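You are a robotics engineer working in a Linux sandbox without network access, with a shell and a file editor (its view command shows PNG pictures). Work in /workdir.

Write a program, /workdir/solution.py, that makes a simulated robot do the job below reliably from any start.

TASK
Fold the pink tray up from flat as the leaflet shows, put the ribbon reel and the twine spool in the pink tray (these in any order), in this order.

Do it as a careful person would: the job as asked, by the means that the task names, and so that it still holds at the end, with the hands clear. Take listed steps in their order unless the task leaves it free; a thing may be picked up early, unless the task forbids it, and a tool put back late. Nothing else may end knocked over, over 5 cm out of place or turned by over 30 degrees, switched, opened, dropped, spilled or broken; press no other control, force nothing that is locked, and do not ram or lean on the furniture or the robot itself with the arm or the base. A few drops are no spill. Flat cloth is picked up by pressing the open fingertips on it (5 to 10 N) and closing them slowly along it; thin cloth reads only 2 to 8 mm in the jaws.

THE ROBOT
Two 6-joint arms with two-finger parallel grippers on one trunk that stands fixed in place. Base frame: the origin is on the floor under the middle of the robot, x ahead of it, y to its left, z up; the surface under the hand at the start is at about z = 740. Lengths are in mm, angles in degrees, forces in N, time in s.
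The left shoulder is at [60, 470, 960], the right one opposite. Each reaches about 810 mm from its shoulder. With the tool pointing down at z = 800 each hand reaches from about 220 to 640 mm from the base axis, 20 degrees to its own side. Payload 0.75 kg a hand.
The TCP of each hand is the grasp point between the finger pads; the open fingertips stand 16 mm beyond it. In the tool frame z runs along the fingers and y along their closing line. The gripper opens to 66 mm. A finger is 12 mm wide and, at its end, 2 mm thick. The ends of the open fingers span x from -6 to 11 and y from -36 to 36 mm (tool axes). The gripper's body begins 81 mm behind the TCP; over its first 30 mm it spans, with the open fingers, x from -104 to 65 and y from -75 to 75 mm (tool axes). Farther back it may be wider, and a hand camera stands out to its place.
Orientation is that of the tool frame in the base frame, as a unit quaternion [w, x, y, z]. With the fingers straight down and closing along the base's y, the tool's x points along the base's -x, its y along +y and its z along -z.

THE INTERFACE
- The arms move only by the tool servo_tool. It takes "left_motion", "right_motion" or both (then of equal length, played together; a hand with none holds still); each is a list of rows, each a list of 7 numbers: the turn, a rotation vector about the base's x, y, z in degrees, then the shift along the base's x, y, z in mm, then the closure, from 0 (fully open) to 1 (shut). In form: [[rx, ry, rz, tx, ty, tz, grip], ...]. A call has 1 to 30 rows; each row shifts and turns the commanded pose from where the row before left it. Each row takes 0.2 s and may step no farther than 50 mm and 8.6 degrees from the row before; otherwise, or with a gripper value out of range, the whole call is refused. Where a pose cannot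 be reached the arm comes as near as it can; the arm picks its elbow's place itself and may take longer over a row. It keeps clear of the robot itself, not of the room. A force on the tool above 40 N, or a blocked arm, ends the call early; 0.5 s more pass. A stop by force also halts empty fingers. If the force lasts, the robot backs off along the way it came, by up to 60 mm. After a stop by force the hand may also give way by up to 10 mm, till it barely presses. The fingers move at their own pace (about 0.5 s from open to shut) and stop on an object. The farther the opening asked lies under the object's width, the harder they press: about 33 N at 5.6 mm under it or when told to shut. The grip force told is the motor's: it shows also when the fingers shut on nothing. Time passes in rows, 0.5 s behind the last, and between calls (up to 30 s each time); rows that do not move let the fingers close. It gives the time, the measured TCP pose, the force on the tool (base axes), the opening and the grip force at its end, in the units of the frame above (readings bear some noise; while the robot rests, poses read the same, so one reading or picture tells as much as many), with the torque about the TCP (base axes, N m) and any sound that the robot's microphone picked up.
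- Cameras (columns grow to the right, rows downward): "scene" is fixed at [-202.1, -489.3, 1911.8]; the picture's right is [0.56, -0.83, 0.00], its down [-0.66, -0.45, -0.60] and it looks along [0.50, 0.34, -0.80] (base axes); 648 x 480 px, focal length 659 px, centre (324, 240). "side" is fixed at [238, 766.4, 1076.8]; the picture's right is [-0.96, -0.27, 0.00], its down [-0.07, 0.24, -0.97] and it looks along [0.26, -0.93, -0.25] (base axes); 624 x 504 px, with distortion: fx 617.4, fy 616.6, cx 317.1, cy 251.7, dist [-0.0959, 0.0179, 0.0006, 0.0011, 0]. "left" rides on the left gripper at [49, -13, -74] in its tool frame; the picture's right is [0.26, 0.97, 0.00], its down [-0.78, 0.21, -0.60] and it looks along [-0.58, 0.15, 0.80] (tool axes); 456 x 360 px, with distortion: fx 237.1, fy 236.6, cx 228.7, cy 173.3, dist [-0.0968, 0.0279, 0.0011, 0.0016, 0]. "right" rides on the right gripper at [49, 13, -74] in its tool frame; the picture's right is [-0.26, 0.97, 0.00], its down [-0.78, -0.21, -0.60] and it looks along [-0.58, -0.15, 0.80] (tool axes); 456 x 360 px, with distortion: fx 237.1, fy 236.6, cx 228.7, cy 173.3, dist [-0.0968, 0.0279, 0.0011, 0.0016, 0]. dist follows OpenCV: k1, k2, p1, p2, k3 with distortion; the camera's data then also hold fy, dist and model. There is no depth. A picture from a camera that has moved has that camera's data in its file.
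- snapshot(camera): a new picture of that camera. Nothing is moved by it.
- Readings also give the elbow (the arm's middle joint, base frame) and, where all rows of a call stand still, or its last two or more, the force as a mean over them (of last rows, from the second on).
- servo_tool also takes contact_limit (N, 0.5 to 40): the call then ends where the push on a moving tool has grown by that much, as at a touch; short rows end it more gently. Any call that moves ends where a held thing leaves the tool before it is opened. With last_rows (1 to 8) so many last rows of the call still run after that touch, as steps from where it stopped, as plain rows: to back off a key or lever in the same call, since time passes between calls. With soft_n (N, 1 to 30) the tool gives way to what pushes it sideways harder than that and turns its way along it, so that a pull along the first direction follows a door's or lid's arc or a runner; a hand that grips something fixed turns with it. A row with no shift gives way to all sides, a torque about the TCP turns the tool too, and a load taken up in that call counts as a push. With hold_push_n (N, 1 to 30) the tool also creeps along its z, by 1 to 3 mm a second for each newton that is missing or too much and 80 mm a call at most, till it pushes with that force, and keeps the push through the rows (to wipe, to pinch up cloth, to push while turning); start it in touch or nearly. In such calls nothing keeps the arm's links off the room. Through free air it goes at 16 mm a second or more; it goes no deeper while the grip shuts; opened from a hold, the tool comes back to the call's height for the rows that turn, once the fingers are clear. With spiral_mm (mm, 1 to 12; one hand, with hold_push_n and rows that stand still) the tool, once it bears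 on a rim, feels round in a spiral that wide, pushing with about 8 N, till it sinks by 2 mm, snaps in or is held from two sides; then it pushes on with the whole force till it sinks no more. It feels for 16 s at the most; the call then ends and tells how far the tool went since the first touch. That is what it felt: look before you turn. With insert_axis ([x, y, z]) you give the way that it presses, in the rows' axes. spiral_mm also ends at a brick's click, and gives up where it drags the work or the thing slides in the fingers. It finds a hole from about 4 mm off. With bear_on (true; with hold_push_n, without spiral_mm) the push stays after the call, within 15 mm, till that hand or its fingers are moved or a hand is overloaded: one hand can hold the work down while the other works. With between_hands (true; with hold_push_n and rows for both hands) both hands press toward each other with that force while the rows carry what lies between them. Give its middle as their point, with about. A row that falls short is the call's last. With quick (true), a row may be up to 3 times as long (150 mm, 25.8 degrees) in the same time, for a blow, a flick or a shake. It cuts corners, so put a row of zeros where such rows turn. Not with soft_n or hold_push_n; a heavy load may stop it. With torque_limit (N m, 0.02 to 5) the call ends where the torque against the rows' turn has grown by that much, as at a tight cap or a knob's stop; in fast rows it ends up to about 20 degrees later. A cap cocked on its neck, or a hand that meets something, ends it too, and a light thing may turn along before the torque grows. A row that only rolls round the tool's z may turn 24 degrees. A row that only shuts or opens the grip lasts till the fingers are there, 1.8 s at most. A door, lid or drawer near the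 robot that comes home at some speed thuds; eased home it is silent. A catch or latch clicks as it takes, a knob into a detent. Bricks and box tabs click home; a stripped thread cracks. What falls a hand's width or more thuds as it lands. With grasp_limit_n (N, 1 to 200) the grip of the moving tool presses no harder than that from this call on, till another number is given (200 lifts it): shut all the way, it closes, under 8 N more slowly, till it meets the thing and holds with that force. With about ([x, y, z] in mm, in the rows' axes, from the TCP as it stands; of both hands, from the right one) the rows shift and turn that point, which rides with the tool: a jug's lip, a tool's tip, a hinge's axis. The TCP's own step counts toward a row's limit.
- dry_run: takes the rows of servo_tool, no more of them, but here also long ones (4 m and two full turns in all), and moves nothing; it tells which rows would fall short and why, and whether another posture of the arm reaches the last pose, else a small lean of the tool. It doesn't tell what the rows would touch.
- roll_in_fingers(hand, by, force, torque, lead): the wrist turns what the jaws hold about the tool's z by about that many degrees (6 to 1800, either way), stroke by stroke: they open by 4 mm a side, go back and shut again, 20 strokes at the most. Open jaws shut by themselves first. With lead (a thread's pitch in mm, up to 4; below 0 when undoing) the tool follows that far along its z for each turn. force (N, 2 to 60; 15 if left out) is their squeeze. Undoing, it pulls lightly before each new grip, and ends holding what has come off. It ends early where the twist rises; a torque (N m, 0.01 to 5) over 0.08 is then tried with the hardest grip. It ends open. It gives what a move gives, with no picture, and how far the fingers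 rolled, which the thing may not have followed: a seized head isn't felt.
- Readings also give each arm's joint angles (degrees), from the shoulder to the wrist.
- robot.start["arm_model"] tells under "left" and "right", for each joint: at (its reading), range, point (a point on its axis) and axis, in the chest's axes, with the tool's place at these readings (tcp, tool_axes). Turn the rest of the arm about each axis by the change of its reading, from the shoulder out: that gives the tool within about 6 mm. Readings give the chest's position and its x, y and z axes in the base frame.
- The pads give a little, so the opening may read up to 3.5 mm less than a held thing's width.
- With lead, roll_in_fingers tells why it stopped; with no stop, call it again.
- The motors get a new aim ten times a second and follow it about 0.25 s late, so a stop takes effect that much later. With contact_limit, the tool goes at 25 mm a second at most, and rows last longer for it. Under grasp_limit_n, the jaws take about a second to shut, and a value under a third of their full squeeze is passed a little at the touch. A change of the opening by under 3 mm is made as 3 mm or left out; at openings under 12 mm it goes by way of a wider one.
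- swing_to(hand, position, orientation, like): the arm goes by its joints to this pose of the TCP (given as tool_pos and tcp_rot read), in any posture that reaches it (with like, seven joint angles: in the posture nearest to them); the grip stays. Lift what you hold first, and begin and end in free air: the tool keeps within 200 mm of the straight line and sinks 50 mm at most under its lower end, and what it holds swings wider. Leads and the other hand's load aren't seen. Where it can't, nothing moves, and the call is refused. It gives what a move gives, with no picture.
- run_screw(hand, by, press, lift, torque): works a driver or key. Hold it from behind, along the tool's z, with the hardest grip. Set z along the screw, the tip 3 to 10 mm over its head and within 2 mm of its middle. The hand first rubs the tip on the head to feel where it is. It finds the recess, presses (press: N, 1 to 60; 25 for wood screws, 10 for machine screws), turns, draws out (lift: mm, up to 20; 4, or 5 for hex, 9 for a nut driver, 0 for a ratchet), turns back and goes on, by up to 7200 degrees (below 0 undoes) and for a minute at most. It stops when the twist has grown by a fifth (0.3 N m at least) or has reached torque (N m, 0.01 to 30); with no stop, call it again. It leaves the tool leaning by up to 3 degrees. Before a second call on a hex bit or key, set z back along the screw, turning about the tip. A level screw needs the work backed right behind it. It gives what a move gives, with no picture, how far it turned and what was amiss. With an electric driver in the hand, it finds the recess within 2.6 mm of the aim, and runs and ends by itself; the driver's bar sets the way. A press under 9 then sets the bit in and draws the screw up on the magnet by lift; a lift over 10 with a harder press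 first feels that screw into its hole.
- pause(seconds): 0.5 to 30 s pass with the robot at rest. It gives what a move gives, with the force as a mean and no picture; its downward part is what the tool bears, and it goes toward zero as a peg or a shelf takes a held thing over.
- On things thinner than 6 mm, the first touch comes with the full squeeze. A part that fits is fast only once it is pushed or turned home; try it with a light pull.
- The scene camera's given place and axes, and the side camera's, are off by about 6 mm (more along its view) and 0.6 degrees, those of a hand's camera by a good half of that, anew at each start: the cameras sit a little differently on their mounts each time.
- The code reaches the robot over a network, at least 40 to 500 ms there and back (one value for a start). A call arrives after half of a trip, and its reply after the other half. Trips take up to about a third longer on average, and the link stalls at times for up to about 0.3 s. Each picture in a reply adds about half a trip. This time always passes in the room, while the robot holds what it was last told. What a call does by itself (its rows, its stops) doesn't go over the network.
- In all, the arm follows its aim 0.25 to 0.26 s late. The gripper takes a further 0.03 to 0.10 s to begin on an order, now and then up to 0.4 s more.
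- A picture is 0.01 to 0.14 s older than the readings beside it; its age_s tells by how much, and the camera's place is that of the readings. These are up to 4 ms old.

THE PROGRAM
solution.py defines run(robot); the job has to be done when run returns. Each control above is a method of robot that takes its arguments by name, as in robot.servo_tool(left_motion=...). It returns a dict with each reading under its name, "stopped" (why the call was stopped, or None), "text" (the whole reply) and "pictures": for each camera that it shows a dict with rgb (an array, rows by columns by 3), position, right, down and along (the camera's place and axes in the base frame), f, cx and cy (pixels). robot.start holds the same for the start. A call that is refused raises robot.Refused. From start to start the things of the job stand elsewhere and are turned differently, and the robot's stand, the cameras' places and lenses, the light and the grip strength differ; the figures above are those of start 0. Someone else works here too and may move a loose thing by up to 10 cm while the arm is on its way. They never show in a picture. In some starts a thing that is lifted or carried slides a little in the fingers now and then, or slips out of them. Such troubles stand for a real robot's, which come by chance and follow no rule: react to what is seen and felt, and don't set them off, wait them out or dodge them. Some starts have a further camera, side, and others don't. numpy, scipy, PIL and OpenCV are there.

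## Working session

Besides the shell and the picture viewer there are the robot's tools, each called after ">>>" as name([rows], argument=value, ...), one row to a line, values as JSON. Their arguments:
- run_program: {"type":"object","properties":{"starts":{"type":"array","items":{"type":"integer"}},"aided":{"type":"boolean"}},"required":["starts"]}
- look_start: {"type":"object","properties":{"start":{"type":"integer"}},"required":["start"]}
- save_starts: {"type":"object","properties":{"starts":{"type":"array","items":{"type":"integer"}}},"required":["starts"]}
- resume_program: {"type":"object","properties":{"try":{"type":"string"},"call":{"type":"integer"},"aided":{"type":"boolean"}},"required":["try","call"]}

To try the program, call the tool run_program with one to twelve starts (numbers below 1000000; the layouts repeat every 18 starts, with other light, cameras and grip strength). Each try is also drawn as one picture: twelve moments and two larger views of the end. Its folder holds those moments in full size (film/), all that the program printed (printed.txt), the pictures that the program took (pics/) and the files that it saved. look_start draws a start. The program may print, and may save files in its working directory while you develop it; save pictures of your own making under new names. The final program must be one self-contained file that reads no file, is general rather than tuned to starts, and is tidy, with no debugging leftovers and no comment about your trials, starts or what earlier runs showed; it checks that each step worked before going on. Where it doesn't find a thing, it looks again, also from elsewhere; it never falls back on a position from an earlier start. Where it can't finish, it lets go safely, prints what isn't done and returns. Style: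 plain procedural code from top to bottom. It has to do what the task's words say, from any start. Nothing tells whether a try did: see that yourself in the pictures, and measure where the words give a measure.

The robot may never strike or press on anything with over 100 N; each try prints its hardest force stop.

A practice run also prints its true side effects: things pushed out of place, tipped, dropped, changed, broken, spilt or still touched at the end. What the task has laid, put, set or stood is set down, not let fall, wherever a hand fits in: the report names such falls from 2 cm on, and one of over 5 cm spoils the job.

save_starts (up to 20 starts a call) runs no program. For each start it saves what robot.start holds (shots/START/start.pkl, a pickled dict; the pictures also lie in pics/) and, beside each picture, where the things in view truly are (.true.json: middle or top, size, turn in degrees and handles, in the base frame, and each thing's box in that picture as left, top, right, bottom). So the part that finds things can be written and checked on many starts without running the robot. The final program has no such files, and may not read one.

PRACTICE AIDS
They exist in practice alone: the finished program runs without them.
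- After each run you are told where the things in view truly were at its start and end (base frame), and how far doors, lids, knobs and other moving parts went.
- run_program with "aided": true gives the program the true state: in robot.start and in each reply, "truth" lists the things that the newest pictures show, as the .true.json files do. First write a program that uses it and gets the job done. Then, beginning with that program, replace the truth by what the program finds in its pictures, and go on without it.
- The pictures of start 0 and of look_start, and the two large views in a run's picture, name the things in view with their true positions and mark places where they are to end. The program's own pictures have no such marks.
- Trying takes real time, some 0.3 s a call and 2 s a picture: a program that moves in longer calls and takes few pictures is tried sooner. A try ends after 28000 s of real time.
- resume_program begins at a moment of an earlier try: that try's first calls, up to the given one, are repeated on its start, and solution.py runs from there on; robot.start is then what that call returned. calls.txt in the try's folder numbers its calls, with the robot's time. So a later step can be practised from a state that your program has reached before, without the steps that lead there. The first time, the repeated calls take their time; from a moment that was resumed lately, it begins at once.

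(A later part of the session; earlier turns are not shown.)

```bash
cd /workdir && cat dev/p/b_vision.py dev/p/c_calib.py
```

```text
# ---------------------------------------------------------------- seeing the tray

def mirrored(outline):
    return outline + [(-v, u) for v, u in outline[::-1]]


def make_panels():
    """The blank's panels, parents first: name, parent, a point on the hinge, its axis, and the outline."""
    panels = [('base', None, (0, 0, 0), (0, 0, 0), mirrored([(WALL_HINGE, -OUTER_HINGE), (WALL_HINGE, OUTER_HINGE)]))]
    for side in (FAR, NEAR):
        edge = WALL_HINGE + WALL_HEIGHT
        outline = [(WALL_HINGE, -EAR_HINGE), (edge, -EAR_HINGE), (edge, EAR_HINGE), (WALL_HINGE, EAR_HINGE)]
        panels.append((('wall', side), 'base', (side * WALL_HINGE, 0, 0), (0, -side, 0), np.array(outline) * [side, 1]))
    for hand, end in SIDE.items():
        chain = [(('outer', hand), 'base', OUTER_HINGE, mirrored([(67.5, OUTER_HINGE), (67.5, TOP_HINGE)])),
                 (('top', hand), ('outer', hand), TOP_HINGE, mirrored([(64.1, TOP_HINGE), (64.1, INNER_HINGE)])),
                 (('inner', hand), ('top', hand), INNER_HINGE, mirrored(INNER_OUTLINE))]
        chain += [(('ear', side, hand), ('wall', side), EAR_HINGE, np.array(EAR_OUTLINE) * [side, 1]) for side in (FAR, NEAR)]
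        panels += [(name, parent, (0, end * hinge, 0), (end, 0, 0), np.array(outline) * [1, end])
                   for name, parent, hinge, outline in chain]
    return [SimpleNamespace(name=name, parent=parent, hinge=np.array(hinge), axis=np.array(axis), outline=np.array(outline))
            for name, parent, hinge, axis, outline in panels]


def edge_samples(outline, spacing):
    """Points along an outline, each with the direction out of it."""
    following = np.roll(outline, -1, 0)
    sense = np.sign((outline[:, 0] * following[:, 1] - outline[:, 1] * following[:, 0]).sum())
    samples = []
    for start, end in zip(outline, following):
        count, along = int(np.linalg.norm(end - start) / spacing), unit(end - start)
        samples += [[*(start + (end - start) * (k + 0.5) / count), sense * along[1], -sense * along[0]] for k in range(count)]
    return np.array(samples)


PANELS = make_panels()
HINGES = [panel.name for panel in PANELS[1:]]
RIMS = np.array([[number, *sample] for number, panel in enumerate(PANELS) for sample in edge_samples(panel.outline, 6)])
SLOTS = np.array([[0, *sample * [1, 1, -1, -1]] for v in (1, -1) for u in (1, -1)
                  for sample in edge_samples(np.array(SLOT_OUTLINE) * [v, u], 4.4)])


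def place_panels(tray):
    """Each panel's transform from the flat blank's mid-plane to the base frame."""
    frames = {None: pose_matrix(pose_of(tray)) @ transform(np.eye(3), [0, 0, HALF_CARD])}
    for panel in PANELS:
        rotation = turn(panel.axis * tray.get(panel.name, 0))
        frames[panel.name] = frames[panel.parent] @ transform(rotation, panel.hinge - rotation @ panel.hinge)
    return np.array([frames[panel.name] for panel in PANELS])


def camera_mount(hand, errors):
    """A hand camera's transform in the tool frame. An arm's errors are six of its joint readings,
    and three each of its camera's place and turn."""
    side = SIDE[hand]
    axes = np.array([[0.2564 * side, -0.7756, -0.5768], [0.9666, 0.2057 * side, 0.153 * side], [0, -0.5968, 0.8024]])
    return transform(turn(errors[9:]) @ axes, errors[6:9] + [48.55, -12.93 * side, -73.8])


def camera_pose(hand, joints, errors):
    place, rotation = forward(hand, joints + errors[:6])[:2]
    return transform(rotation, place) @ camera_mount(hand, errors)


def take_view(hand):
    """A hand camera's picture, undistorted, with its colours reckoned against the table's."""
    arm = world.arms[hand]
    shot = world.robot.snapshot(camera=hand)['pictures'][hand]
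    lens = np.array([[shot['f'], 0, shot['cx'] - 0.5], [0, shot.get('fy', shot['f']), shot['cy'] - 0.5], [0, 0, 1]])
    rgb = cv2.undistort(np.asarray(shot['rgb'], np.float32), lens, np.array(shot.get('dist', np.zeros(5))))
    if arm.balance is None:
        bright = rgb[rgb[..., 1] > np.percentile(rgb[..., 1], 70)]
        arm.balance = np.median(bright[:, 1:2] / (bright + 1e-3), axis=0)
    rgb = rgb * arm.balance
    soft = cv2.GaussianBlur(rgb, (0, 0), 0.8) + 4
    red, blue = np.log(soft[..., 0] / soft[..., 1]), np.log(soft[..., 2] / soft[..., 1])
    dark = cv2.morphologyEx((rgb.max(2) < 85).astype(np.uint8), cv2.MORPH_OPEN, np.ones((7, 7), np.uint8))
    dark = cv2.dilate(dark, np.ones((5, 5), np.uint8))
    pink = (red > 0.17) & (red < 1) & (blue > -0.1)
    joints = read_joints(hand)
    return SimpleNamespace(hand=hand, joints=joints, camera=camera_pose(hand, joints, arm.errors), lens=lens, rgb=rgb,
                           red=red, blue=blue, dark=dark, votes=(np.where(pink, 1, -1) * (1 - dark)).astype(np.float32))


def pixels(view, points):
    """Pixels of points in the camera's axes."""
    return points[..., :2] / np.maximum(points[..., 2:], 1) * view.lens[[0, 1], [0, 1]] + view.lens[:2, 2]


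def facing_panels(view, tray):
    """Each panel's transform from the face that the camera sees to the camera's axes."""
    frames = np.linalg.inv(view.camera) @ place_panels(tray)
    normals = frames[:, :3, 2]
    frames[:, :3, 3] -= HALF_CARD * normals * np.sign((normals * frames[:, :3, 3]).sum(1))[:, None]
    return frames[:, :3][:, :, [0, 1, 3]]


def silhouette(view, tray, first=0):
    """The pixels that the tray's panels cover, from the one with that number on."""
    mask = np.zeros(view.votes.shape, np.uint8)
    for panel, frame in list(zip(PANELS, facing_panels(view, tray)))[first:]:
        corners = panel.outline @ frame[:, :2].T + frame[:, 2]
        ahead = []
        for start, end in zip(corners, np.roll(corners, -1, 0)):
            if start[2] > 20:
                ahead.append(start)
            if (start[2] > 20) != (end[2] > 20):
                ahead.append(start + (end - start) * (20 - start[2]) / (end[2] - start[2]))
        if ahead:
            cv2.fillPoly(mask, [(pixels(view, np.array(ahead)) * 8).round().astype(np.int32)], 1, shift=3)
    return mask


def cover(view, tray):
    """Pink pixels less other pixels under the tray's silhouette."""
    return float((silhouette(view, tray) * view.votes).sum())


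def overlap(view, tray):
    """How well the tray's silhouette and the pink in and around it agree, from 0 to 1."""
    inside, pink = silhouette(view, tray), view.votes > 0
    near = cv2.dilate(inside, np.ones((41, 41), np.uint8))
    return (inside * pink).sum() / max((near * pink + inside * (view.votes < 0)).sum(), 3000)


def sample_points(view, tray, samples):
    """Points on panels (panel number, v, u) in the camera's axes."""
    frames = facing_panels(view, tray)[samples[:, 0].astype(int)]
    return np.einsum('nij,nj->ni', frames[:, :, :2], samples[:, 1:3]) + frames[:, :, 2]


def read(image, spots, order=0, outside=0):
    return ndimage.map_coordinates(image, [spots[..., 1], spots[..., 0]], order=order, cval=outside)


def find_edges(view, tray, reach):
    """Search so many pixels to either side of the tray's outline for where the pink ends.
    Gives the samples found, their pixels and normals, and how many were looked for."""
    samples = np.vstack([RIMS, SLOTS])
    points = sample_points(view, tray, samples)
    spots = pixels(view, points)
    along = pixels(view, sample_points(view, tray, samples[:, :3] + samples[:, [0, 4, 3]] * [0, 1, -1])) - spots
    along /= np.linalg.norm(along, axis=1)[:, None] + 1e-9
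    normals = along[:, ::-1] * [1, -1]
    outward = pixels(view, sample_points(view, tray, samples[:, :3] + samples[:, [0, 3, 4]] * [0, 1, 1])) - spots
    normals *= np.sign((outward * normals).sum(1))[:, None]
    beside = spots + 3 * normals
    hidden = np.where(np.arange(len(samples)) < len(RIMS), read(silhouette(view, tray), beside, outside=1),
                      read(silhouette(view, tray, 1), beside, outside=1))
    keep = (points[:, 2] > 25) & (hidden == 0) & (read(view.dark, spots, outside=1) == 0)
    samples, spots, along, normals = samples[keep], spots[keep], along[keep], normals[keep]

    offsets = np.arange(-reach - 2, reach + 2.1, 0.5)
    lines = spots[:, None] + normals[:, None] * offsets[:, None]
    pinkness = view.rgb[..., 0] - view.rgb[..., 1]
    profiles = sum(read(pinkness, lines + k * along[:, None], 1) for k in (-1, 0, 1)) / 3
    drops = -2 * ndimage.gaussian_filter1d(profiles, 1.5, axis=1, order=1)
    drops[ndimage.maximum_filter1d(read(view.dark, lines, outside=1), 7, axis=1) > 0] = 0
    drops[:, :3] = drops[:, -3:] = 0
    best = np.argmax(drops * (1 - 0.3 * abs(offsets) / (reach + 2)), axis=1).clip(1, len(offsets) - 2)
    before, peak, after = (drops[np.arange(len(best)), best + k] for k in (-1, 0, 1))
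    shift = offsets[best] + 0.5 * np.clip(0.5 * (before - after) / np.minimum(before - 2 * peak + after, -1e-6), -1, 1)
    good = (peak > 4) & (before > 0) & (after > 0)
    return samples[good], (spots + normals * shift[:, None])[good], normals[good], len(samples)


def fit_tray(view, tray, spreads, reaches):
    """Fit the tray's outline to a view, changing the values that spreads names by about so much.
    Gives the tray, the covariance of those values and the share of the outline that matches."""
    names, spread = list(spreads), np.array(list(spreads.values()), float)
    start = values = np.array([tray[name] for name in names], float)
    for reach in reaches:
        samples, spots, normals, sought = find_edges(view, {**tray, **dict(zip(names, values))}, reach)

        def misfit(trial):
            drawn = pixels(view, sample_points(view, {**tray, **dict(zip(names, trial))}, samples))
            return np.r_[((drawn - spots) * normals).sum(1), (trial - start) / spread * max(reach / 2, 2)]

        result = least_squares(misfit, values, bounds=(start - 3 * spread, start + 3 * spread), loss='cauchy',
                               f_scale=max(reach / 5, 0.7), max_nfev=15)
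        values = result.x
    match = (abs(result.fun[:len(samples)]) < 1.5).sum() / max(sought, 40)
    covariance = np.linalg.inv(result.jac.T @ result.jac / 4 + np.diag(0.1 / spread ** 2))
    return {**tray, **dict(zip(names, values))}, covariance, match


def trace_ear(view, tray, name):
    """The angle of an ear whose grey cut edge shows against the pink; else the angle as given."""
    grey = cv2.morphologyEx(view.red, cv2.MORPH_BLACKHAT, np.ones((9, 9), np.uint8))
    grey = cv2.GaussianBlur(grey, (0, 0), 1.2) * (1 - view.dark)
    number = HINGES.index(name) + 1
    edge = np.insert(np.linspace(*PANELS[number].outline[1:3], 12)[3:], 0, number, axis=1)
    clarity, angle = max((np.median(read(grey, pixels(view, sample_points(view, {**tray, name: angle}, edge)), 1)), angle)
                         for angle in range(10, 130, 2))
    return angle if clarity > 0.05 else tray[name]


def from_above(view, image, corner, cell, size, height):
    """A view's image laid onto a square grid that lies so high over the table; 0 where the camera doesn't see."""
    ground = np.linalg.inv(view.camera)[:3] @ np.array([[cell, 0, corner[0]], [0, cell, corner[1]], [0, 0, TABLE + height], [0, 0, 1]])
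    grid = np.dstack([*np.meshgrid(np.arange(size), np.arange(size)), np.ones((size, size))]) @ ground.T
    return read(image.astype(np.float32), pixels(view, grid), 1) * (grid[..., 2] > 20)


def search_tray(view, tray):
    """The tray, folded as given, slid and turned on the table to where it covers most pink."""
    cell, corner = 5.0, np.array([-200, -600])
    votes = from_above(view, view.votes, corner, cell, 240, 0)
    within_reach = np.zeros(votes.shape, np.uint8)
    within_reach[55:185, 80:162] = 1
    best = (-np.inf, tray)
    for yaw in range(-60, 61, 4):
        stamp = np.zeros((111, 111), np.uint8)
        for panel, frame in zip(PANELS, place_panels({**tray, **dict(zip(POSE, (0, 0, 0, 0, 0, yaw)))})):
            corners = panel.outline @ frame[:2, :2].T + frame[:2, 3]
            cv2.fillPoly(stamp, [(corners / cell + 55).round().astype(np.int32)], 1)
        _, score, _, spot = cv2.minMaxLoc(cv2.filter2D(votes, -1, stamp.astype(np.float32)), within_reach)
        if score > best[0]:
            best = (score, {**tray, **dict(zip(POSE, (*(corner + cell * np.array(spot)), TABLE, 0, 0, yaw)))})
    return best[1]


# ---------------------------------------------------------------- calibrating the arms on the flat blank

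# Looks for calibrating: the fingertips' place (v, u, z) and the hand's aim.
FIRST_LOOKS = [((-20, 120, 260), (180, 10, 0)), ((0, 190, 200), (90, 0, 10)), ((-50, 130, 140), (130, -15, 0)),
               ((0, 130, 130), (180, 0, 20))]
CLOSE_LOOKS = [((0, 170, 130), (90, 0, 15)), ((60, 130, 80), (90, 15, 0)), ((-60, 130, 80), (90, -15, 0)),
               ((-20, 190, 55), (90, 0, 25)), ((-60, 140, 60), (150, -8, 5)), ((-40, 180, 60), (180, 0, 20)),
               ((-40, 120, 90), (180, -10, -15)), ((0, 110, 100), (225, 0, 5)), ((0, 90, 110), (270, 0, 15))]
LOOSE = dict(zip(POSE, (20, 20, 20, 6, 6, 6)))


def sight_blank(view):
    """Where the flat blank seems to lie in a view, with the covariance of that; None if it isn't made out."""
    fits = [fit_tray(view, world.tray, LOOSE, (20, 12, 6, 4, 3))]
    if fits[0][2] < 0.7:
        fits.append(fit_tray(view, search_tray(view, world.tray), LOOSE, (30, 20, 12, 6, 4, 3)))
    tray, covariance, match = max(fits, key=lambda fit: fit[2])
    if match < 0.6:
        return None
    weight = np.linalg.inv(np.linalg.cholesky(covariance + np.diag([1, 1, 1, 0.3, 0.3, 0.3]) ** 2))
    return SimpleNamespace(hand=view.hand, joints=view.joints, camera=view.camera, pose=pose_of(tray), weight=weight)


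def corner_pixels(view, errors):
    """Where the two open fingertips' corners show in a view, given the errors of the camera's mount."""
    into_camera = np.linalg.inv(camera_mount(view.hand, errors))
    return pixels(view, np.array([[*FINGER_CORNER * [1, side, 1], 1] for side in (1, -1)]) @ into_camera[:3].T)


def sight_fingertips(view):
    """Note the fingertips' corners in the brightest of all the hand's views so far: only the fingers stay dark."""
    arm = world.arms[view.hand]
    arm.brightest = np.maximum(arm.brightest, view.rgb.mean(2))
    corners = []
    for side, expected in zip((1, -1), corner_pixels(view, np.zeros(12))):
        column, line = expected.round().astype(int) - 28
        patch = cv2.resize(arm.brightest[line:line + 56, column:column + 56], None, fx=4, fy=4, interpolation=cv2.INTER_CUBIC)
        dark, bright = np.percentile(patch, [3, 60])
        lines, columns = np.nonzero(patch < (dark + bright) / 2)
        apex = np.argmin(0.55 * side * columns + 0.83 * lines)
        corners.append([column + (columns[apex] - 1.5) / 4, line + (lines[apex] - 1.5) / 4])
    arm.fingertips = SimpleNamespace(hand=view.hand, lens=view.lens, corners=np.array(corners))


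def adjust(series):
    """Find the arms' errors and the blank's places that explain all sightings best.
    The blank lay still during each series. Gives the worst misfit in the last one."""
    spread = np.tile([4] * 6 + [4] * 3 + [0.4] * 3, 2)

    def misfit(values):
        errors = dict(zip(HANDS, values[:24].reshape(2, 12)))
        parts = [values[:24] / spread]
        for hand in HANDS:
            tips = world.arms[hand].fingertips
            if tips:
                parts.append((corner_pixels(tips, errors[hand]) - tips.corners).ravel() / 0.7)
        for sightings, (x, y, yaw) in zip(series, values[24:].reshape(-1, 3)):
            for seen in sightings:
                camera = camera_pose(seen.hand, seen.joints, errors[seen.hand])
                pose = pose_vector(seen.camera @ np.linalg.inv(camera) @ pose_matrix([x, y, TABLE, 0, 0, yaw]))
                parts.append(seen.weight @ (pose - seen.pose))
        return np.concatenate(parts)

    start = np.concatenate([world.arms[hand].errors for hand in HANDS] + [sightings[-1].pose[[0, 1, 5]] for sightings in series])
    result = least_squares(misfit, start, loss='soft_l1', f_scale=2, max_nfev=20)
    for hand, errors in zip(HANDS, result.x[:24].reshape(2, 12)):
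        world.arms[hand].errors = errors
    world.tray.update(zip(('x', 'y', 'yaw'), result.x[-3:]))
    return abs(result.fun[-6 * len(series[-1]):]).max()


def above(hand, x, y, z):
    """A point over the table, given in the base frame's x and y, in a hand's own tray axes."""
    origin, axes = own_axes(hand)
    return axes.T @ (np.array([x, y, TABLE + z]) - origin)


def square_aim(hand, camera, lean_v=0, lean_u=0):
    """Like aim, but reckoned from the robot's axes, however the tray lies."""
    back = turn([0, 0, -SIDE[hand] * world.tray['yaw']])
    return tuple(back @ direction for direction in aim(camera, lean_v, lean_u))


def park(hand):
    swing(hand, above(hand, 390, SIDE[hand] * 340, 240), square_aim(hand, 180, 5, 0))


def calibrate(looks):
    """Look at the flat blank with each hand from several sides, adding a series of sightings."""
    for _ in range(3):
        sightings = []
        for hand in HANDS:
            set_gap(hand, FULL_GAP)
            side = SIDE[hand]
            middle = max(side * world.tray['y'], -30)
            for (v, u, z), leans in looks:
                swing(hand, above(hand, 385 + v, side * (middle + u), z), square_aim(hand, *leans))
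                view = take_view(hand)
                sight_fingertips(view)
                seen = sight_blank(view)
                if seen:
                    sightings.append(seen)
                    worst = adjust(world.series + [sightings])
            park(hand)
        if all(sum(seen.hand == hand for seen in sightings) >= len(looks) / 2 for hand in HANDS) and worst < 10:
            world.series.append(sightings)
            return
    raise Trouble('the flat blank was not made out')
```

```bash
cd /workdir && cat dev/p/e_things.py dev/p/f_run.py; cat dev/harness.py; cat dev/drive.py; cat dev/rep.py; ls runs | tail -30
```

```text
# ---------------------------------------------------------------- the reel and the spool

# Each thing's size, the radius and the colour of its top (red and blue against green), and the end of the tray it goes to.
REEL = SimpleNamespace(name='ribbon reel', width=52, height=20, face=23, red=(0.6, 3), blue=(-0.3, 0.6), end='left')
SPOOL = SimpleNamespace(name='twine spool', width=40, height=30, face=20, red=(0.02, 0.4), blue=(-0.7, -0.16), end='right')

# Looks for a thing: the fingertips' x, their y toward the hand's own side, and the hand's aim.
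SEARCH_LOOKS = [((390, 340), (180, 5, 0)), ((440, 300), (250, 0, 0)), ((380, 440), (130, 0, 0)), ((330, 180), (220, 0, 0)),
                ((430, 90), (140, -10, 10))]


def spot_thing(view, thing, floor=0):
    """The place at which a view shows a thing's round top, with table or tray around it; None if it doesn't."""
    coloured = ((view.red > thing.red[0]) & (view.red < thing.red[1])
                & (view.blue > thing.blue[0]) & (view.blue < thing.blue[1]))
    corner = np.maximum(view.camera[:2, 3] - 300, (240, -np.inf))
    seen, found, ground = (from_above(view, image * (1 - view.dark), corner, 1, 600, floor + thing.height)
                           for image in (1, coloured, ~coloured & (view.blue > -0.13)))
    radius = np.hypot(*np.mgrid[-36:37, -36:37])
    face, rim = (ring / ring.sum() for ring in ((radius > 7) & (radius <= thing.face), abs(radius - thing.face - 5) < 5))
    score = cv2.filter2D(found, -1, face) / np.maximum(cv2.filter2D(seen, -1, face), 0.7) - cv2.filter2D(found, -1, rim)
    _, best, _, spot = cv2.minMaxLoc(score * (cv2.filter2D(ground, -1, rim) > 0.45))
    return corner + spot if best > 0.72 else None


def find_thing(thing):
    """Look for a thing with either hand, from place after place."""
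    for hand in (thing.end, OTHER[thing.end]):
        set_gap(hand, FULL_GAP)
        for (x, y), leans in SEARCH_LOOKS:
            swing(hand, above(hand, x, SIDE[hand] * y, 230), square_aim(hand, *leans))
            place = spot_thing(take_view(hand), thing)
            if place is not None:
                park(hand)
                return place
        park(hand)
    raise Trouble(f'the {thing.name} was not found')


def in_tray(place):
    v, u, _ = above('left', *place, 0)
    return abs(v) < WALL_HINGE and abs(u) < EAR_HINGE


def leaning(camera, lean):
    """The aim of a hand that leans toward its camera."""
    return aim(camera, *np.degrees(np.arctan(np.tan(np.radians(lean)) * np.array([cos(camera), sin(camera)]))))


def grip_aims(hand, place):
    """The hand's aims for taking a thing at that place and for setting it down level in the tray:
    straight down, or leaning back toward the shoulder where that is out of reach."""
    back = above(hand, *SHOULDER[hand][:2], 0) - above(hand, *place, 0)
    lean = np.degrees(np.arcsin(np.clip((np.linalg.norm(back) - 570) / 216, 0, 0.5)))
    if lean == 0:
        return square_aim(hand, 265), aim(265)
    return leaning(np.degrees(np.arctan2(back[1], back[0])), lean), leaning(90, lean)


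def holds(hand, thing):
    return world.arms[hand].gap == 0 and abs(world.reply[hand + '_finger_gap'] - thing.width + 2) < 7


def take_thing(hand, thing, place):
    """Come down over a thing, looking again on the way, and grip it."""
    set_gap(hand, FULL_GAP)
    swing(hand, above(hand, *place, 170), grip_aims(hand, place)[0])
    steer(hand, 2)
    for height in (100, thing.height + 30, thing.height + 30, thing.height + 30):
        move(hand, [{'at': above(hand, *place, height), 'aim': grip_aims(hand, place)[0]}], 20)
        expected, place = place, spot_thing(take_view(hand), thing)
        if place is None:
            raise Trouble(f'the {thing.name} is no longer there')
        if height < 100 and np.linalg.norm(place - expected) < 5:
            break
    else:
        raise Trouble(f'the {thing.name} does not stay put')
    move(hand, [{'at': above(hand, *place, 3), 'aim': grip_aims(hand, place)[0]}], 10)
    set_gap(hand, 0, grasp_limit_n=12)
    move(hand, [{}] * 2)
    if not holds(hand, thing):
        raise Trouble(f'the {thing.name} is not in the fingers')
    return place


def set_down(hand, thing, at, directions):
    """Lift a held thing over the tray's walls, carry it there, lower it till it stands, and let go."""
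    rise = max(TABLE + 105 - world.arms[hand].place[2], 0)
    move(hand, [{'by': (0, 0, rise), 'push': NO_PUSH}, {'at': at + (0, 0, 85), 'aim': directions}, {'at': at + (0, 0, 15)}], 20)
    if not holds(hand, thing):
        raise Trouble(f'the {thing.name} slipped out of the fingers')
    move(hand, [{'at': at}, {'push': (0, 0, -2)}], 4)
    set_gap(hand, thing.width + 13, grasp_limit_n=200)
    move(hand, [{'push': NO_PUSH}, {'by': (0, 0, 110)}], 20)


def is_put(thing):
    """Whether a thing is seen to stand in the tray. Notes where it does."""
    hand = thing.end
    for at, leans in (((0, 40, 120), (265, 0, 0)), ((0, -20, 150), (90, 0, 10))):
        set_gap(hand, FULL_GAP)
        swing(hand, at, aim(*leans))
        place = spot_thing(take_view(hand), thing, 2 * HALF_CARD)
        if place is not None:
            break
    park(hand)
    world.put[thing.name] = place if place is not None and in_tray(place) else None
    return world.put[thing.name] is not None


def free_spot(hand, thing):
    """A spot on the tray's floor, toward the thing's own end if nothing stands in the way there."""
    spots = [np.array([0, SIDE[hand] * SIDE[thing.end] * u, 5]) for u in (42, -42, 56, -56)]
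    taken = [above(hand, *place, 5) for place in world.put.values() if place is not None]
    return max(spots, key=lambda spot: min([62] + [np.linalg.norm(spot - other) for other in taken]))


def put_thing(thing):
    """Find a thing and set it down on the tray's floor. Where it can't get there, it goes back to where it stood."""
    look(thing.end, FROM_END)
    if is_put(thing):
        return
    place = find_thing(thing)
    if not in_tray(place):
        hand = 'left' if place[1] > 0 else 'right'
        place = take_thing(hand, thing, place)
        try:
            look(OTHER[hand], FROM_END)
            park(OTHER[hand])
            set_down(hand, thing, free_spot(hand, thing), grip_aims(hand, place)[1])
        except Trouble:
            if holds(hand, thing):
                anchor(hand)
                set_down(hand, thing, above(hand, *place, 3), grip_aims(hand, place)[0])
            raise
        park(hand)
    if not is_put(thing):
        raise Trouble(f'the {thing.name} is not seen in the tray')


# ---------------------------------------------------------------- the job

def begin(robot):
    world.robot, world.reply = robot, robot.start
    world.tray = {**dict(zip(POSE, (400, 0, TABLE, 0, 0, 0))), **dict.fromkeys(HINGES, 0)}
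    for hand in HANDS:
        joints = read_joints(hand)
        place, rotation = forward(hand, joints)[:2]
        world.arms[hand] = SimpleNamespace(errors=np.zeros(12), joints=joints, place=place, rotation=rotation, push=np.zeros(3),
                                           sent=(place, rotation), gap=FULL_GAP, tip_x=4, finger=0, balance=None,
                                           brightest=0, fingertips=None)


def withdraw():
    """Take both hands up and aside from wherever a step broke off, the one that holds the tray down last."""
    for hand in sorted(HANDS, key=lambda hand: -world.arms[hand].push[2]):
        arm = world.arms[hand]
        place, rotation = forward(hand, read_joints(hand))[:2]
        gap = world.reply[hand + '_finger_gap']
        carrying = any(holds(hand, thing) for thing in (REEL, SPOOL))
        if not carrying:
            arm.gap = min(gap + 15, FULL_GAP) if gap > 3 else 0
        grip = 1 - arm.gap / FULL_GAP
        rise = unit([0, 0, 1] - rotation[:, 2]) * max(TABLE + 170 - place[2], 0) / 12
        rows = [[0] * 6 + [grip]] * 3 + [[0, 0, 0, *rise.tolist(), grip]] * 12
        world.reply = world.robot.servo_tool(**{hand + '_motion': rows}, grasp_limit_n=12 if carrying else 200)
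    for hand in HANDS:
        park(hand)


def attempt(title, step, *arguments):
    """Do a step; where it goes wrong, draw back and do it anew. Gives whether it was done."""
    world.clicks = 0
    for _ in range(4):
        try:
            step(*arguments)
            return True
        except Trouble as trouble:
            print(f'Trying to {title}: {trouble}')
        try:
            withdraw()
        except (Trouble, world.robot.Refused) as trouble:
            print(f'Drawing back: {trouble}')
    return False


def find_blank():
    """Find the blank, bring it near, and calibrate both arms on it."""
    for hand in HANDS:
        park(hand)
    calibrate(FIRST_LOOKS)
    drag_tray(*WALL_PLACES[FAR])
    bring_tray(*WALL_PLACES[FAR], 8)
    park('right')
    calibrate(CLOSE_LOOKS)


def run(robot):
    begin(robot)
    steps = [('find the blank', find_blank),
             ('fold the far wall', fold_wall, FAR), ('fold the near wall', fold_wall, NEAR),
             ('fold the right ears', fold_ears, 'right'), ('fold the left ears', fold_ears, 'left'),
             ('fold the left end', fold_end, 'left'), ('fold the right end', fold_end, 'right'),
             ('put the ribbon reel in the tray', put_thing, REEL), ('put the twine spool in the tray', put_thing, SPOOL),
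             ('see the ribbon reel still in the tray', put_thing, REEL)]
    while steps and attempt(*steps[0]):
        steps.pop(0)
    if steps:
        print('Not done: ' + '; '.join(title for title, *_ in steps))
    else:
        print('The tray is folded, and the ribbon reel and the twine spool stand in it.')
"""Dev wrapper: logs replies and program state so that any call can be resumed or studied."""
import sys, pickle, glob, re, copy, time, numpy as np
sys.path.insert(0,'/workdir/dev')
import main as M
np.set_printoptions(precision=1,suppress=True,linewidth=220)
T={}; D={'n':0,'t0':time.time()}
class Wrap:
    def __init__(s,rb): s.rb=rb; s.start=rb.start; s.Refused=rb.Refused; note(rb.start)
    def __getattr__(s,name):
        def call(**kw):
            keep('pre') if name=='snapshot' else None
            r=getattr(s.rb,name)(**kw); note(r)
            if name=='snapshot':
                D['n']+=1; c=kw['camera']
                pickle.dump(dict(pic=r['pictures'][c],cam=c,reply={k:v for k,v in M.world.reply.items() if k not in('truth','pictures')},truth=dict(T),arms=M.world.arms,tray=M.world.tray),open(f"v{D['n']:03d}.pkl",'wb'))
            else:
                with open('replies.pkl','ab') as f: pickle.dump((name,{k:v for k,v in r.items() if k not in('truth','pictures')},dict(T),M.world.arms,M.world.tray),f)
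                if r.get('heard'): print('  heard',r['heard'])
                if r.get('stopped'): print('  STOP',r['stopped'][:110])
            return r
        return call
def note(r):
    for t in r.get('truth',[]): T[t['name'].replace('pink tray ','')]=t
def keep(tag):
    w=M.world
    with open('states.pkl','ab') as f: pickle.dump((tag,w.reply['clock'],{k:v for k,v in vars(w).items() if k not in('robot','reply')},dict(T)),f)
def mark(tag): keep(tag); print(f"MARK {tag} t{M.world.reply['clock']:.1f} real{time.time()-D['t0']:.0f}")
def resume(rb,run):
    M.begin(rb); f=open(glob.glob(f'/workdir/runs/{run}*/states.pkl')[0],'rb')
    while True:
        try: e=pickle.load(f)
        except EOFError: break
        if e[1]<=rb.start['clock']+.05: best=e
    print('resumed',best[0],best[1],rb.start['clock']); vars(M.world).update(best[2]); T.update(best[3]); note(rb.start)
def true_tray(T=T):
    if 'pink tray' not in T: return {}
    t=T['pink tray']; flip=t['yaw']<0; o={'x':t['centre'][0],'y':t['centre'][1],'yaw':t['yaw']+(90 if flip else -90)}
    sd={'right':'left','left':'right'} if not flip else {'right':'right','left':'left'}; fb={'front':1,'back':-1} if not flip else {'front':-1,'back':1}
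    for n,t in T.items():
        if 'now' not in t: continue
        k=n.split()
        if k[1]=='wall' and k[0] in fb: o['wall',fb[k[0]]]=t['now']
        elif k[-1]=='ear': o['ear',fb[k[1]],sd[k[0]]]=t['now']
        else: o[{'outer':'outer','wall':'top','inner':'inner'}[k[1]],sd[k[0]]]=t['now']
    return o
def short(n): return n if isinstance(n,str) else ''.join({1:'f',-1:'n'}.get(p) or (p[0].upper() if p in M.HANDS else p[0]) for p in n)
def show(tray,names=None): return ' '.join(f'{short(n)}={tray[n]:.0f}' for n in (names or tray) if n in tray and (names or abs(tray[n])>=.6))
def st(tag='',hand=None):
    w=M.world; s=f"{tag} t{w.reply['clock']:.0f} "+show(true_tray())
    if hand:
        a=w.arms[hand]; p,R=M.forward(hand,M.read_joints(hand)+a.errors[:6])[:2]; o,A=M.own_axes(hand); k=M.tip_offset(hand)
        s+=f" |{hand[0]} {(A.T@(p+R@k-o)).round()} e{(A.T@(p+R@k-a.place-a.rotation@k)).round()} F{(A.T@w.reply[hand+'_contact_force']).round()} g{w.reply[hand+'_finger_gap']:.0f}"
    print(re.sub(r'\.([ \]])',r'\1',re.sub(r'\[ +','[',re.sub(r' +',' ',s))))

import body
def instrument():
    """print looks against the truth, and warn when the hands come close"""
    look=M.look; measure=M.measure; last={}
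    def measure2(v,t,r):
        o=measure(v,t,r); last.setdefault("qs",[]).append("%.2f"%o[1]); return o
    def look2(hand,post,*ch):
        look(hand,post,*ch); ranges=[n for c in ch for n in c[0]]; t=true_tray(); w=M.world.tray
        print(" look v%d t%.0f q%s"%(D["n"],M.world.reply["clock"],"+".join(last.pop("qs"))),' '.join(f"{short(n)}={w[n]:.0f}/{t.get(n,np.nan):.0f}" for n in ('x','y','yaw',*ranges)),'|',show({k:v for k,v in t.items() if k not in('x','y','yaw',*ranges)}))
    M.look=look2; M.measure=measure2
    row=M.row; mb=M.move_both; close={}
    def row2(hand,state,rot):
        o=row(hand,state,rot); close.setdefault(hand,[]).append((M.world.arms[hand].place,rot,1-state[3]/66))
        q=M.world.arms[hand].joints
        if (q<M.JOINT_LOW+3).any() or (q>M.JOINT_HIGH-3).any() or q[4]<12: last['q']=(hand,q)
        return o
    def mb2(ways,step=30,**kw):
        close.clear(); last.pop('q',None)
        try: return mb(ways,step,**kw)
        finally:
            t=time.process_time()
            if 'q' in last: print('  JOINT',*last['q'])
            if close and not D.get('fast'):
                n=min(len(v) for v in close.values()); worst=(99,)
                for i in sorted({n-1,n//2}):
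                    P=[close[h][i] if h in close else (M.world.arms[h].place,M.world.arms[h].rotation,1-M.world.arms[h].gap/66) for h in M.HANDS]
                    if np.linalg.norm(P[0][0]-P[1][0])<260: worst=min(worst,body.gap(*P),key=lambda e:e[0])
                if worst[0]<10: print('  CLOSE',round(worst[0]),*worst[1])
    M.row=row2; M.move_both=mb2
def traced(name,hand_arg=0):
    f=getattr(M,name)
    def g(*a,**k):
        try: return f(*a,**k)
        finally: st(' '+name,a[hand_arg] if a and a[hand_arg] in M.HANDS else None); keep(name)
    setattr(M,name,g)
def standard():
    """the usual tracing for a whole run"""
    instrument()
    for n in ('latch_end','press_end'): traced(n)
    attempt=M.attempt; spot=M.spot_thing; wd=M.withdraw; take=M.take_thing; down=M.set_down
    def attempt2(title,*a):
        r=attempt(title,*a); mark(title.replace(' ','_')); return r
    def spot2(v,th,floor=0):
        p=spot(v,th,floor); t=T.get(th.name)
        print(f" spot v{D['n']} t{M.world.reply['clock']:.0f} {th.name[:5]}",None if p is None else p.round(),t and (t['centre'],t['tilt'])); return p
    def wd2():
        import traceback; st(' trouble'); wd(); st(' withdrawn'); keep('withdrawn')
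    def take2(h,th,p):
        try: return take(h,th,p)
        finally: st(' took',h)
    M.attempt=attempt2; M.spot_thing=spot2; M.withdraw=wd2; M.take_thing=take2
def tail():
    st('END'); print('.\n'*1)
def drive(robot):
    """a whole run, or the rest of one that is resumed"""
    standard(); rb=Wrap(robot); clock=robot.start['clock']
    if clock>1:
        best=None
        for d in [x for x in sorted(glob.glob('/workdir/runs/*_start*/states.pkl')) if x[14:17]>='051'][-40:]:
            f=open(d,'rb'); done=[]
            while True:
                try: e=pickle.load(f)
                except Exception: break
                if e[0]=='done': done=list(e[3]['done'])
                elif e[1]<=clock+.05 and '_the_' in e[0]: done.append(e[0])
                if abs(e[1]-clock)<.06 and np.linalg.norm(e[2]['arms']['left'].place-robot.start['left_tool_pos'])<60: best=(d,e,list(done))
        d,e,done=best; print('resumed',d[14:-11],e[0],len(done))
        begin=M.begin; attempt=M.attempt
        def begin2(r):
            begin(r); vars(M.world).update(e[2]); T.update(e[3]); note(r.start)
            with open('states.pkl','ab') as f: pickle.dump(('done',-1,None,{'done':done}),f)
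        M.begin=begin2; M.attempt=lambda title,*a: title.replace(' ','_') in done or attempt(title,*a)
    M.run(rb); tail()

def restore(robot):
    """state at a resumed call; gives the wrapped robot"""
    standard(); rb=Wrap(robot); clock=robot.start['clock']; best=None
    for d in [x for x in sorted(glob.glob('/workdir/runs/*_start*/states.pkl')) if x[14:17]>='051']:
        f=open(d,'rb')
        while True:
            try: e=pickle.load(f)
            except Exception: break
            if abs(e[1]-clock)<.45 and e[2] and np.linalg.norm(e[2]['arms']['left'].sent[0]-robot.start['left_tool_pos'])<25 and (best is None or abs(e[1]-clock)<=abs(best[1][1]-clock)): best=(d,e)
    d,e=best; print('resumed',d[14:-11],e[0]); M.begin(rb); vars(M.world).update(e[2]); T.update(e[3]); note(robot.start)
    return rb
def follow(hand,keys=('o','t','i')):
    """print a line after every call"""
    call=M.call
    def call2(c,**k):
        try: call(c,**k)
        finally:
            w=M.world; a=w.arms[hand]; p,R=M.forward(hand,M.read_joints(hand)+a.errors[:6])[:2]; o,A=M.own_axes(hand); kk=M.tip_offset(hand); k2=kk.copy(); k2[1]=a.finger*(w.reply[hand+'_finger_gap']/2+1)
            t={short(n):v for n,v in true_tray().items()}; H=hand[0].upper()
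            s=f"{w.reply['clock']:.0f} "+' '.join(f"{q}{t.get(q+H,0):.0f}" for q in keys)+f" y{t['y']:.0f} {(A.T@(p+R@k2-o)).round()} e{(A.T@(p+R@kk-a.place-a.rotation@kk)).round()} g{w.reply[hand+'_finger_gap']:.0f}"
            print(re.sub(r'\.([ \]])',r'\1',re.sub(r'\[ +','[',re.sub(r' +',' ',s))).replace('-0 ','0 ').replace('-0]','0]'))
    M.call=call2
import sys; sys.path.insert(0,'/workdir/dev')
from harness import *
def run(robot): drive(robot)
import sys; sys.path.insert(0,'/workdir/dev')
from harness import *
run,t0,t1=sys.argv[1],float(sys.argv[2]),float(sys.argv[3])
f=open(glob.glob(f'/workdir/runs/{run}/replies.pkl')[0],'rb')
while True:
    try: name,r,t,arms,tray=pickle.load(f)
    except EOFError: break
    if not t0<=r['clock']<=t1: continue
    s=f"{name[:5]} {r['clock']:.1f} {show(true_tray(t))}"
    for h in sys.argv[4:] or M.HANDS:
        a=arms[h]; p,R=M.forward(h,np.delete(r[h+'_joint angles'],2)+a.errors[:6])[:2]; k=[a.tip_x,a.finger*(a.gap/2+1),18.5]
        s+=f" |{h[0]} {(p+R@k-[0,0,740]).round()} e{(p+R@k-a.place-a.rotation@k).round()} F{np.round(r[h+'_contact_force'])} g{r[h+'_finger_gap']:.0f}"
    print(re.sub(r'\.([ \]])',r'\1',re.sub(r'\[ +','[',re.sub(r' +',' ',s))),*[l for l in r['text'].split('\n') if re.search('short|reach|stopped|heard',l)])
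049_start9
050_start1
051_start1
051_start2
051_start4
051_start8
052_start4
053_start4
054_start1
054_start2
054_start4
054_start8
055_start8
056_start8
057_start2
058_start1
059_start2
060_start2
062_start10
062_start105
062_start108
062_start11
062_start12
062_start13
062_start16
062_start3
062_start5
062_start6
062_start7
062_start9
```

```bash
cd /workdir && ls runs/062_start105 | head -20; for s in 105 16 12; do echo "=== $s"; grep -n -B4 -A2 -E "Trying|Drawing" runs/062_start$s/printed.txt | cut -c1-260; done
```

```text
calls.txt
film.png
printed.txt
solution.py
v001.pkl
v002.pkl
v003.pkl
v004.pkl
v005.pkl
v006.pkl
v007.pkl
v008.pkl
v009.pkl
v010.pkl
v011.pkl
v012.pkl
v013.pkl
v014.pkl
v015.pkl
v016.pkl
=== 105
41- look v57 t726 q1.07 x=350/353 y=-9/-13 yaw=0/0 oR=0/0 tR=-1/0 iR=-0/0 | enL=90 enR=88 wn=90 oL=90 tL=91 iL=88 efR=89 efL=90 wf=91
42- look v58 t750 q1.07 x=350/352 y=-9/-13 yaw=-0/-1 oR=10/9 tR=-1/1 iR=1/0 | enL=90 enR=88 wn=90 oL=90 tL=91 iL=88 efR=89 efL=90 wf=91
43-  STOP stopped in row 1 (right hand): the held thing left the tool; the commanded pose is now the measured one
44- latch_end t787 x=354 y=-14 yaw=-1 enL=90 enR=90 wn=90 tR=70 iR=109 oR=90 oL=90 tL=91 iL=88 efR=90 efL=90 wf=91 |r [-13 111 21] e[0 -2 2] F[0 -1 0] g24
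45:Trying to fold the right end: a move fell short
46- trouble t787 x=354 y=-14 yaw=-1 enL=90 enR=90 wn=90 tR=70 iR=109 oR=90 oL=90 tL=91 iL=88 efR=90 efL=90 wf=91
47- withdrawn t798 x=352 y=5 yaw=-1 enL=90 enR=90 wn=90 tR=70 iR=109 oR=90 oL=90 tL=91 iL=88 efR=90 efL=90 wf=91
48- look v59 t801 q1.07 x=350/352 y=8/5 yaw=-1/-1 oR=88/90 tR=60/70 iR=38/109 | enL=90 enR=90 wn=90 oL=90 tL=91 iL=88 efR=90 efL=90 wf=91
49- look v60 t807 q1.07 x=351/352 y=8/5 yaw=-1/-1 | enL=90 enR=90 wn=90 tR=70 iR=109 oR=90 oL=90 tL=91 iL=88 efR=90 efL=90 wf=91
50- look v61 t817 q1.06 x=350/352 y=7/5 yaw=-1/-1 wf=92/91 wn=90/90 | enL=90 enR=90 tR=69 iR=109 oR=90 oL=90 tL=91 iL=88 efR=90 efL=90
51- latch_end t854 x=351 y=2 yaw=-2 enL=90 enR=90 wn=90 tR=75 iR=104 oR=90 oL=90 tL=91 iL=88 efR=90 efL=90 wf=91 |r [-13 112 19] e[-0 -0 -0] F[1 -2 0] g23
52:Trying to fold the right end: a move fell short
53- trouble t854 x=351 y=2 yaw=-2 enL=90 enR=90 wn=90 tR=75 iR=104 oR=90 oL=90 tL=91 iL=88 efR=90 efL=90 wf=91
54- withdrawn t865 x=350 y=21 yaw=-1 enL=90 enR=90 wn=90 tR=77 iR=102 oR=90 oL=90 tL=91 iL=88 efR=90 efL=90 wf=91
=== 16
29- look v50 t591 q1.07 x=348/350 y=-9/-12 yaw=-0/-1 wf=90/90 wn=89/89 | enR=88 enL=87 efL=91 efR=90
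30- look v51 t594 q1.07 x=346/350 y=-10/-12 yaw=-1/-1 oL=-0/0 tL=-2/-0 iL=0/0 | enR=88 enL=87 wn=89 efL=91 efR=90 wf=90
31- look v52 t617 q1.06 x=345/350 y=-10/-12 yaw=-1/-1 oL=6/6 tL=2/7 iL=5/-0 | enR=88 enL=87 wn=89 efL=91 efR=90 wf=90
32- latch_end t659 x=349 y=-11 yaw=-1 enR=88 iL=109 tL=69 oL=90 enL=90 wn=89 efL=90 efR=90 wf=90 |l [-13 112 21] e[-0 -0 2] F[-3 5 1] g23
33:Trying to fold the left end: a move fell short
34- trouble t659 x=349 y=-11 yaw=-1 enR=88 iL=109 tL=69 oL=90 enL=90 wn=89 efL=90 efR=90 wf=90
35- withdrawn t670 x=346 y=-28 yaw=-2 enR=88 iL=103 tL=76 oL=90 enL=90 wn=89 efL=90 efR=90 wf=90
=== 12
39- look v55 t715 q1.07 x=353/341 y=-13/-13 yaw=-1/-1 wf=91/91 wn=89/89 | efR=89 enR=88 enL=90 oL=90 tL=91 iL=89 efL=90
40- look v56 t718 q1.07 x=352/341 y=-12/-13 yaw=-1/-1 oR=-0/0 tR=-1/0 iR=0/-0 | efR=89 enR=88 wf=91 enL=90 wn=89 oL=90 tL=91 iL=89 efL=90
41- look v57 t742 q1.07 x=351/340 y=-11/-12 yaw=-1/-2 oR=10/9 tR=-7/-0 iR=6/0 | efR=89 enR=88 wf=91 enL=90 wn=89 oL=90 tL=91 iL=89 efL=90
42-  STOP stopped in row 5 (right hand): the force on the tool passed its limit at 40 N (the readings are from after the
43:Trying to fold the right end: stopped in row 5 (right hand): the force on the tool passed its limit at 40 N (the readings are from after the stop); the commanded pose is now the measured one
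44- trouble t751 x=340 y=-12 yaw=-2 oR=9 efR=89 enR=87 wf=91 enL=90 wn=89 oL=90 tL=91 iL=89 efL=90
45- withdrawn t762 x=340 y=-12 yaw=-2 oR=9 efR=89 enR=87 wf=91 enL=90 wn=89 oL=90 tL=91 iL=89 efL=90
```

```bash
cd /workdir && ls runs/062_start105 | grep -v '^v0' ; ls runs/062_start12 | grep -v '^v0'; tail -n +1 runs/062_start105/calls.txt | awk '$0 ~ / 7[78][0-9]\./' | cut -c1-260 | head -30; python3 dev/rep.py 062_start105 770 800 right 2>&1 | cut -c1-400
```

```text
calls.txt
film.png
printed.txt
solution.py
calls.txt
film.png
printed.txt
solution.py
354 770.6 s servo_tool
355 771.7 s servo_tool
356 772.7 s servo_tool
357 773.7 s servo_tool
358 774.7 s servo_tool
359 775.8 s servo_tool
360 776.8 s servo_tool
361 777.8 s servo_tool
362 778.9 s servo_tool
363 780.2 s servo_tool
364 781.5 s servo_tool
365 783.0 s servo_tool
366 783.8 s servo_tool
367 785.0 s servo_tool
368 787.0 s servo_tool
Traceback (most recent call last):
  File "/workdir/dev/rep.py", line 4, in <module>
    f=open(glob.glob(f'/workdir/runs/{run}/replies.pkl')[0],'rb')
           ~~~~~~~~~~~~~~~~~~~~~~~~~~~~~~~~~~~~~~~~~~~~~^^^
IndexError: list index out of range
```

```bash
cd /workdir && for s in 3 5 13; do echo "=== $s"; grep -n -B4 -A2 -E "Trying|Drawing" runs/062_start$s/printed.txt | cut -c1-220; done; sed -n 326,345p runs/062_start12/calls.txt; grep -n "7[45][0-9]\.[0-9] s" runs/062_start12/calls.txt
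```

```text
=== 3
40- look v57 t720 q1.07 x=350/353 y=-9/-10 yaw=1/0 oR=-1/0 tR=-1/0 iR=0/-0 | oL=90 tL=90 iL=89 enL=90 efL=90 enR=88 wn=90 wf=91 efR=90
41- look v58 t744 q1.07 x=351/353 y=-8/-9 yaw=0/0 oR=10/9 tR=-2/0 iR=0/0 | oL=90 tL=90 iL=89 enL=90 efL=90 enR=88 wn=90 wf=91 efR=90
42-  STOP stopped in row 1 (right hand): the held thing left the tool; the commanded pose is now the measured one
43-  STOP stopped in row 1 (right hand): the held thing left the tool; the commanded pose is now the measured one
44:Trying to fold the right end: stopped in row 1 (right hand): the held thing left the tool; the commanded pose is now the measured one
45- trouble t780 x=354 y=-10 yaw=1 oL=90 tL=90 iL=89 enL=90 efL=90 enR=90 oR=90 tR=69 iR=109 wn=90 wf=91 efR=90
46- withdrawn t791 x=354 y=-10 yaw=1 oL=90 tL=90 iL=89 enL=90 efL=90 enR=90 oR=90 tR=70 iR=109 wn=90 wf=91 efR=90
=== 5
32- look v53 t647 q1.06 x=349/349 y=-9/-13 yaw=-2/-2 oL=-0/0 tL=-1/-0 iL=1/0 | enL=89 wn=89 efR=89 enR=88 wf=90 efL=91
33- look v54 t672 q1.07 x=349/348 y=-11/-13 yaw=-2/-2 oL=9/9 tL=-7/-0 iL=6/0 | enL=89 wn=89 efR=89 enR=88 wf=90 efL=91
34-  STOP stopped in row 1 (left hand): the held thing left the tool; the commanded pose is now the measured one
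35-  STOP stopped in row 1 (left hand): the held thing left the tool; the commanded pose is now the measured one
36:Trying to fold the left end: stopped in row 1 (left hand): the held thing left the tool; the commanded pose is now the measured one
37- trouble t706 x=349 y=-13 yaw=-3 enL=90 wn=89 oL=89 tL=75 efR=89 iL=96 enR=88 wf=90 efL=90
38- withdrawn t718 x=348 y=1 yaw=-3 enL=89 wn=89 oL=52 tL=57 efR=89 iL=51 enR=88 wf=90 efL=89
=== 13
41- look v57 t773 q1.06 x=345/351 y=-10/-7 yaw=0/0 oR=-0/0 tR=-1/0 iR=0/0 | efR=89 enR=88 wf=90 wn=90 iL=88 tL=91 efL=90 oL=90 enL=90
42- look v58 t799 q1.06 x=346/350 y=-9/-7 yaw=-0/0 oR=7/8 tR=-2/4 iR=5/-0 | efR=89 enR=88 wf=90 wn=90 iL=88 tL=91 efL=90 oL=90 enL=90
43-  STOP stopped in row 1 (right hand): the held thing left the tool; the commanded pose is now the measured one
44-  STOP stopped in row 1 (right hand): the held thing left the tool; the commanded pose is now the measured one
45:Trying to fold the right end: stopped in row 1 (right hand): the held thing left the tool; the commanded pose is now the measured one
46- trouble t837 x=351 y=-7 tR=78 oR=89 iR=90 efR=90 enR=90 wf=90 wn=90 iL=88 tL=91 efL=90 oL=90 enL=90
47- withdrawn t848 x=350 y=-18 yaw=1 tR=57 oR=52 iR=50 efR=88 enR=88 wf=90 wn=90 iL=88 tL=91 efL=90 oL=90 enL=90
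326 727.9 s servo_tool
327 728.8 s servo_tool
328 735.5 s servo_tool
329 738.0 s servo_tool
330 740.3 s servo_tool
331 741.4 s servo_tool
332 742.5 s swing_to
333 742.6 s snapshot
334 745.7 s servo_tool
335 747.7 s swing_to
336 749.2 s servo_tool
337 750.8 s servo_tool
338 754.5 s servo_tool
339 758.2 s servo_tool
340 760.4 s swing_to
341 762.4 s swing_to
342 763.6 s servo_tool
343 765.2 s swing_to
344 765.4 s snapshot
345 769.6 s servo_tool
330:330 740.3 s servo_tool
331:331 741.4 s servo_tool
332:332 742.5 s swing_to
333:333 742.6 s snapshot
334:334 745.7 s servo_tool
335:335 747.7 s swing_to
336:336 749.2 s servo_tool
337:337 750.8 s servo_tool
338:338 754.5 s servo_tool
339:339 758.2 s servo_tool
```

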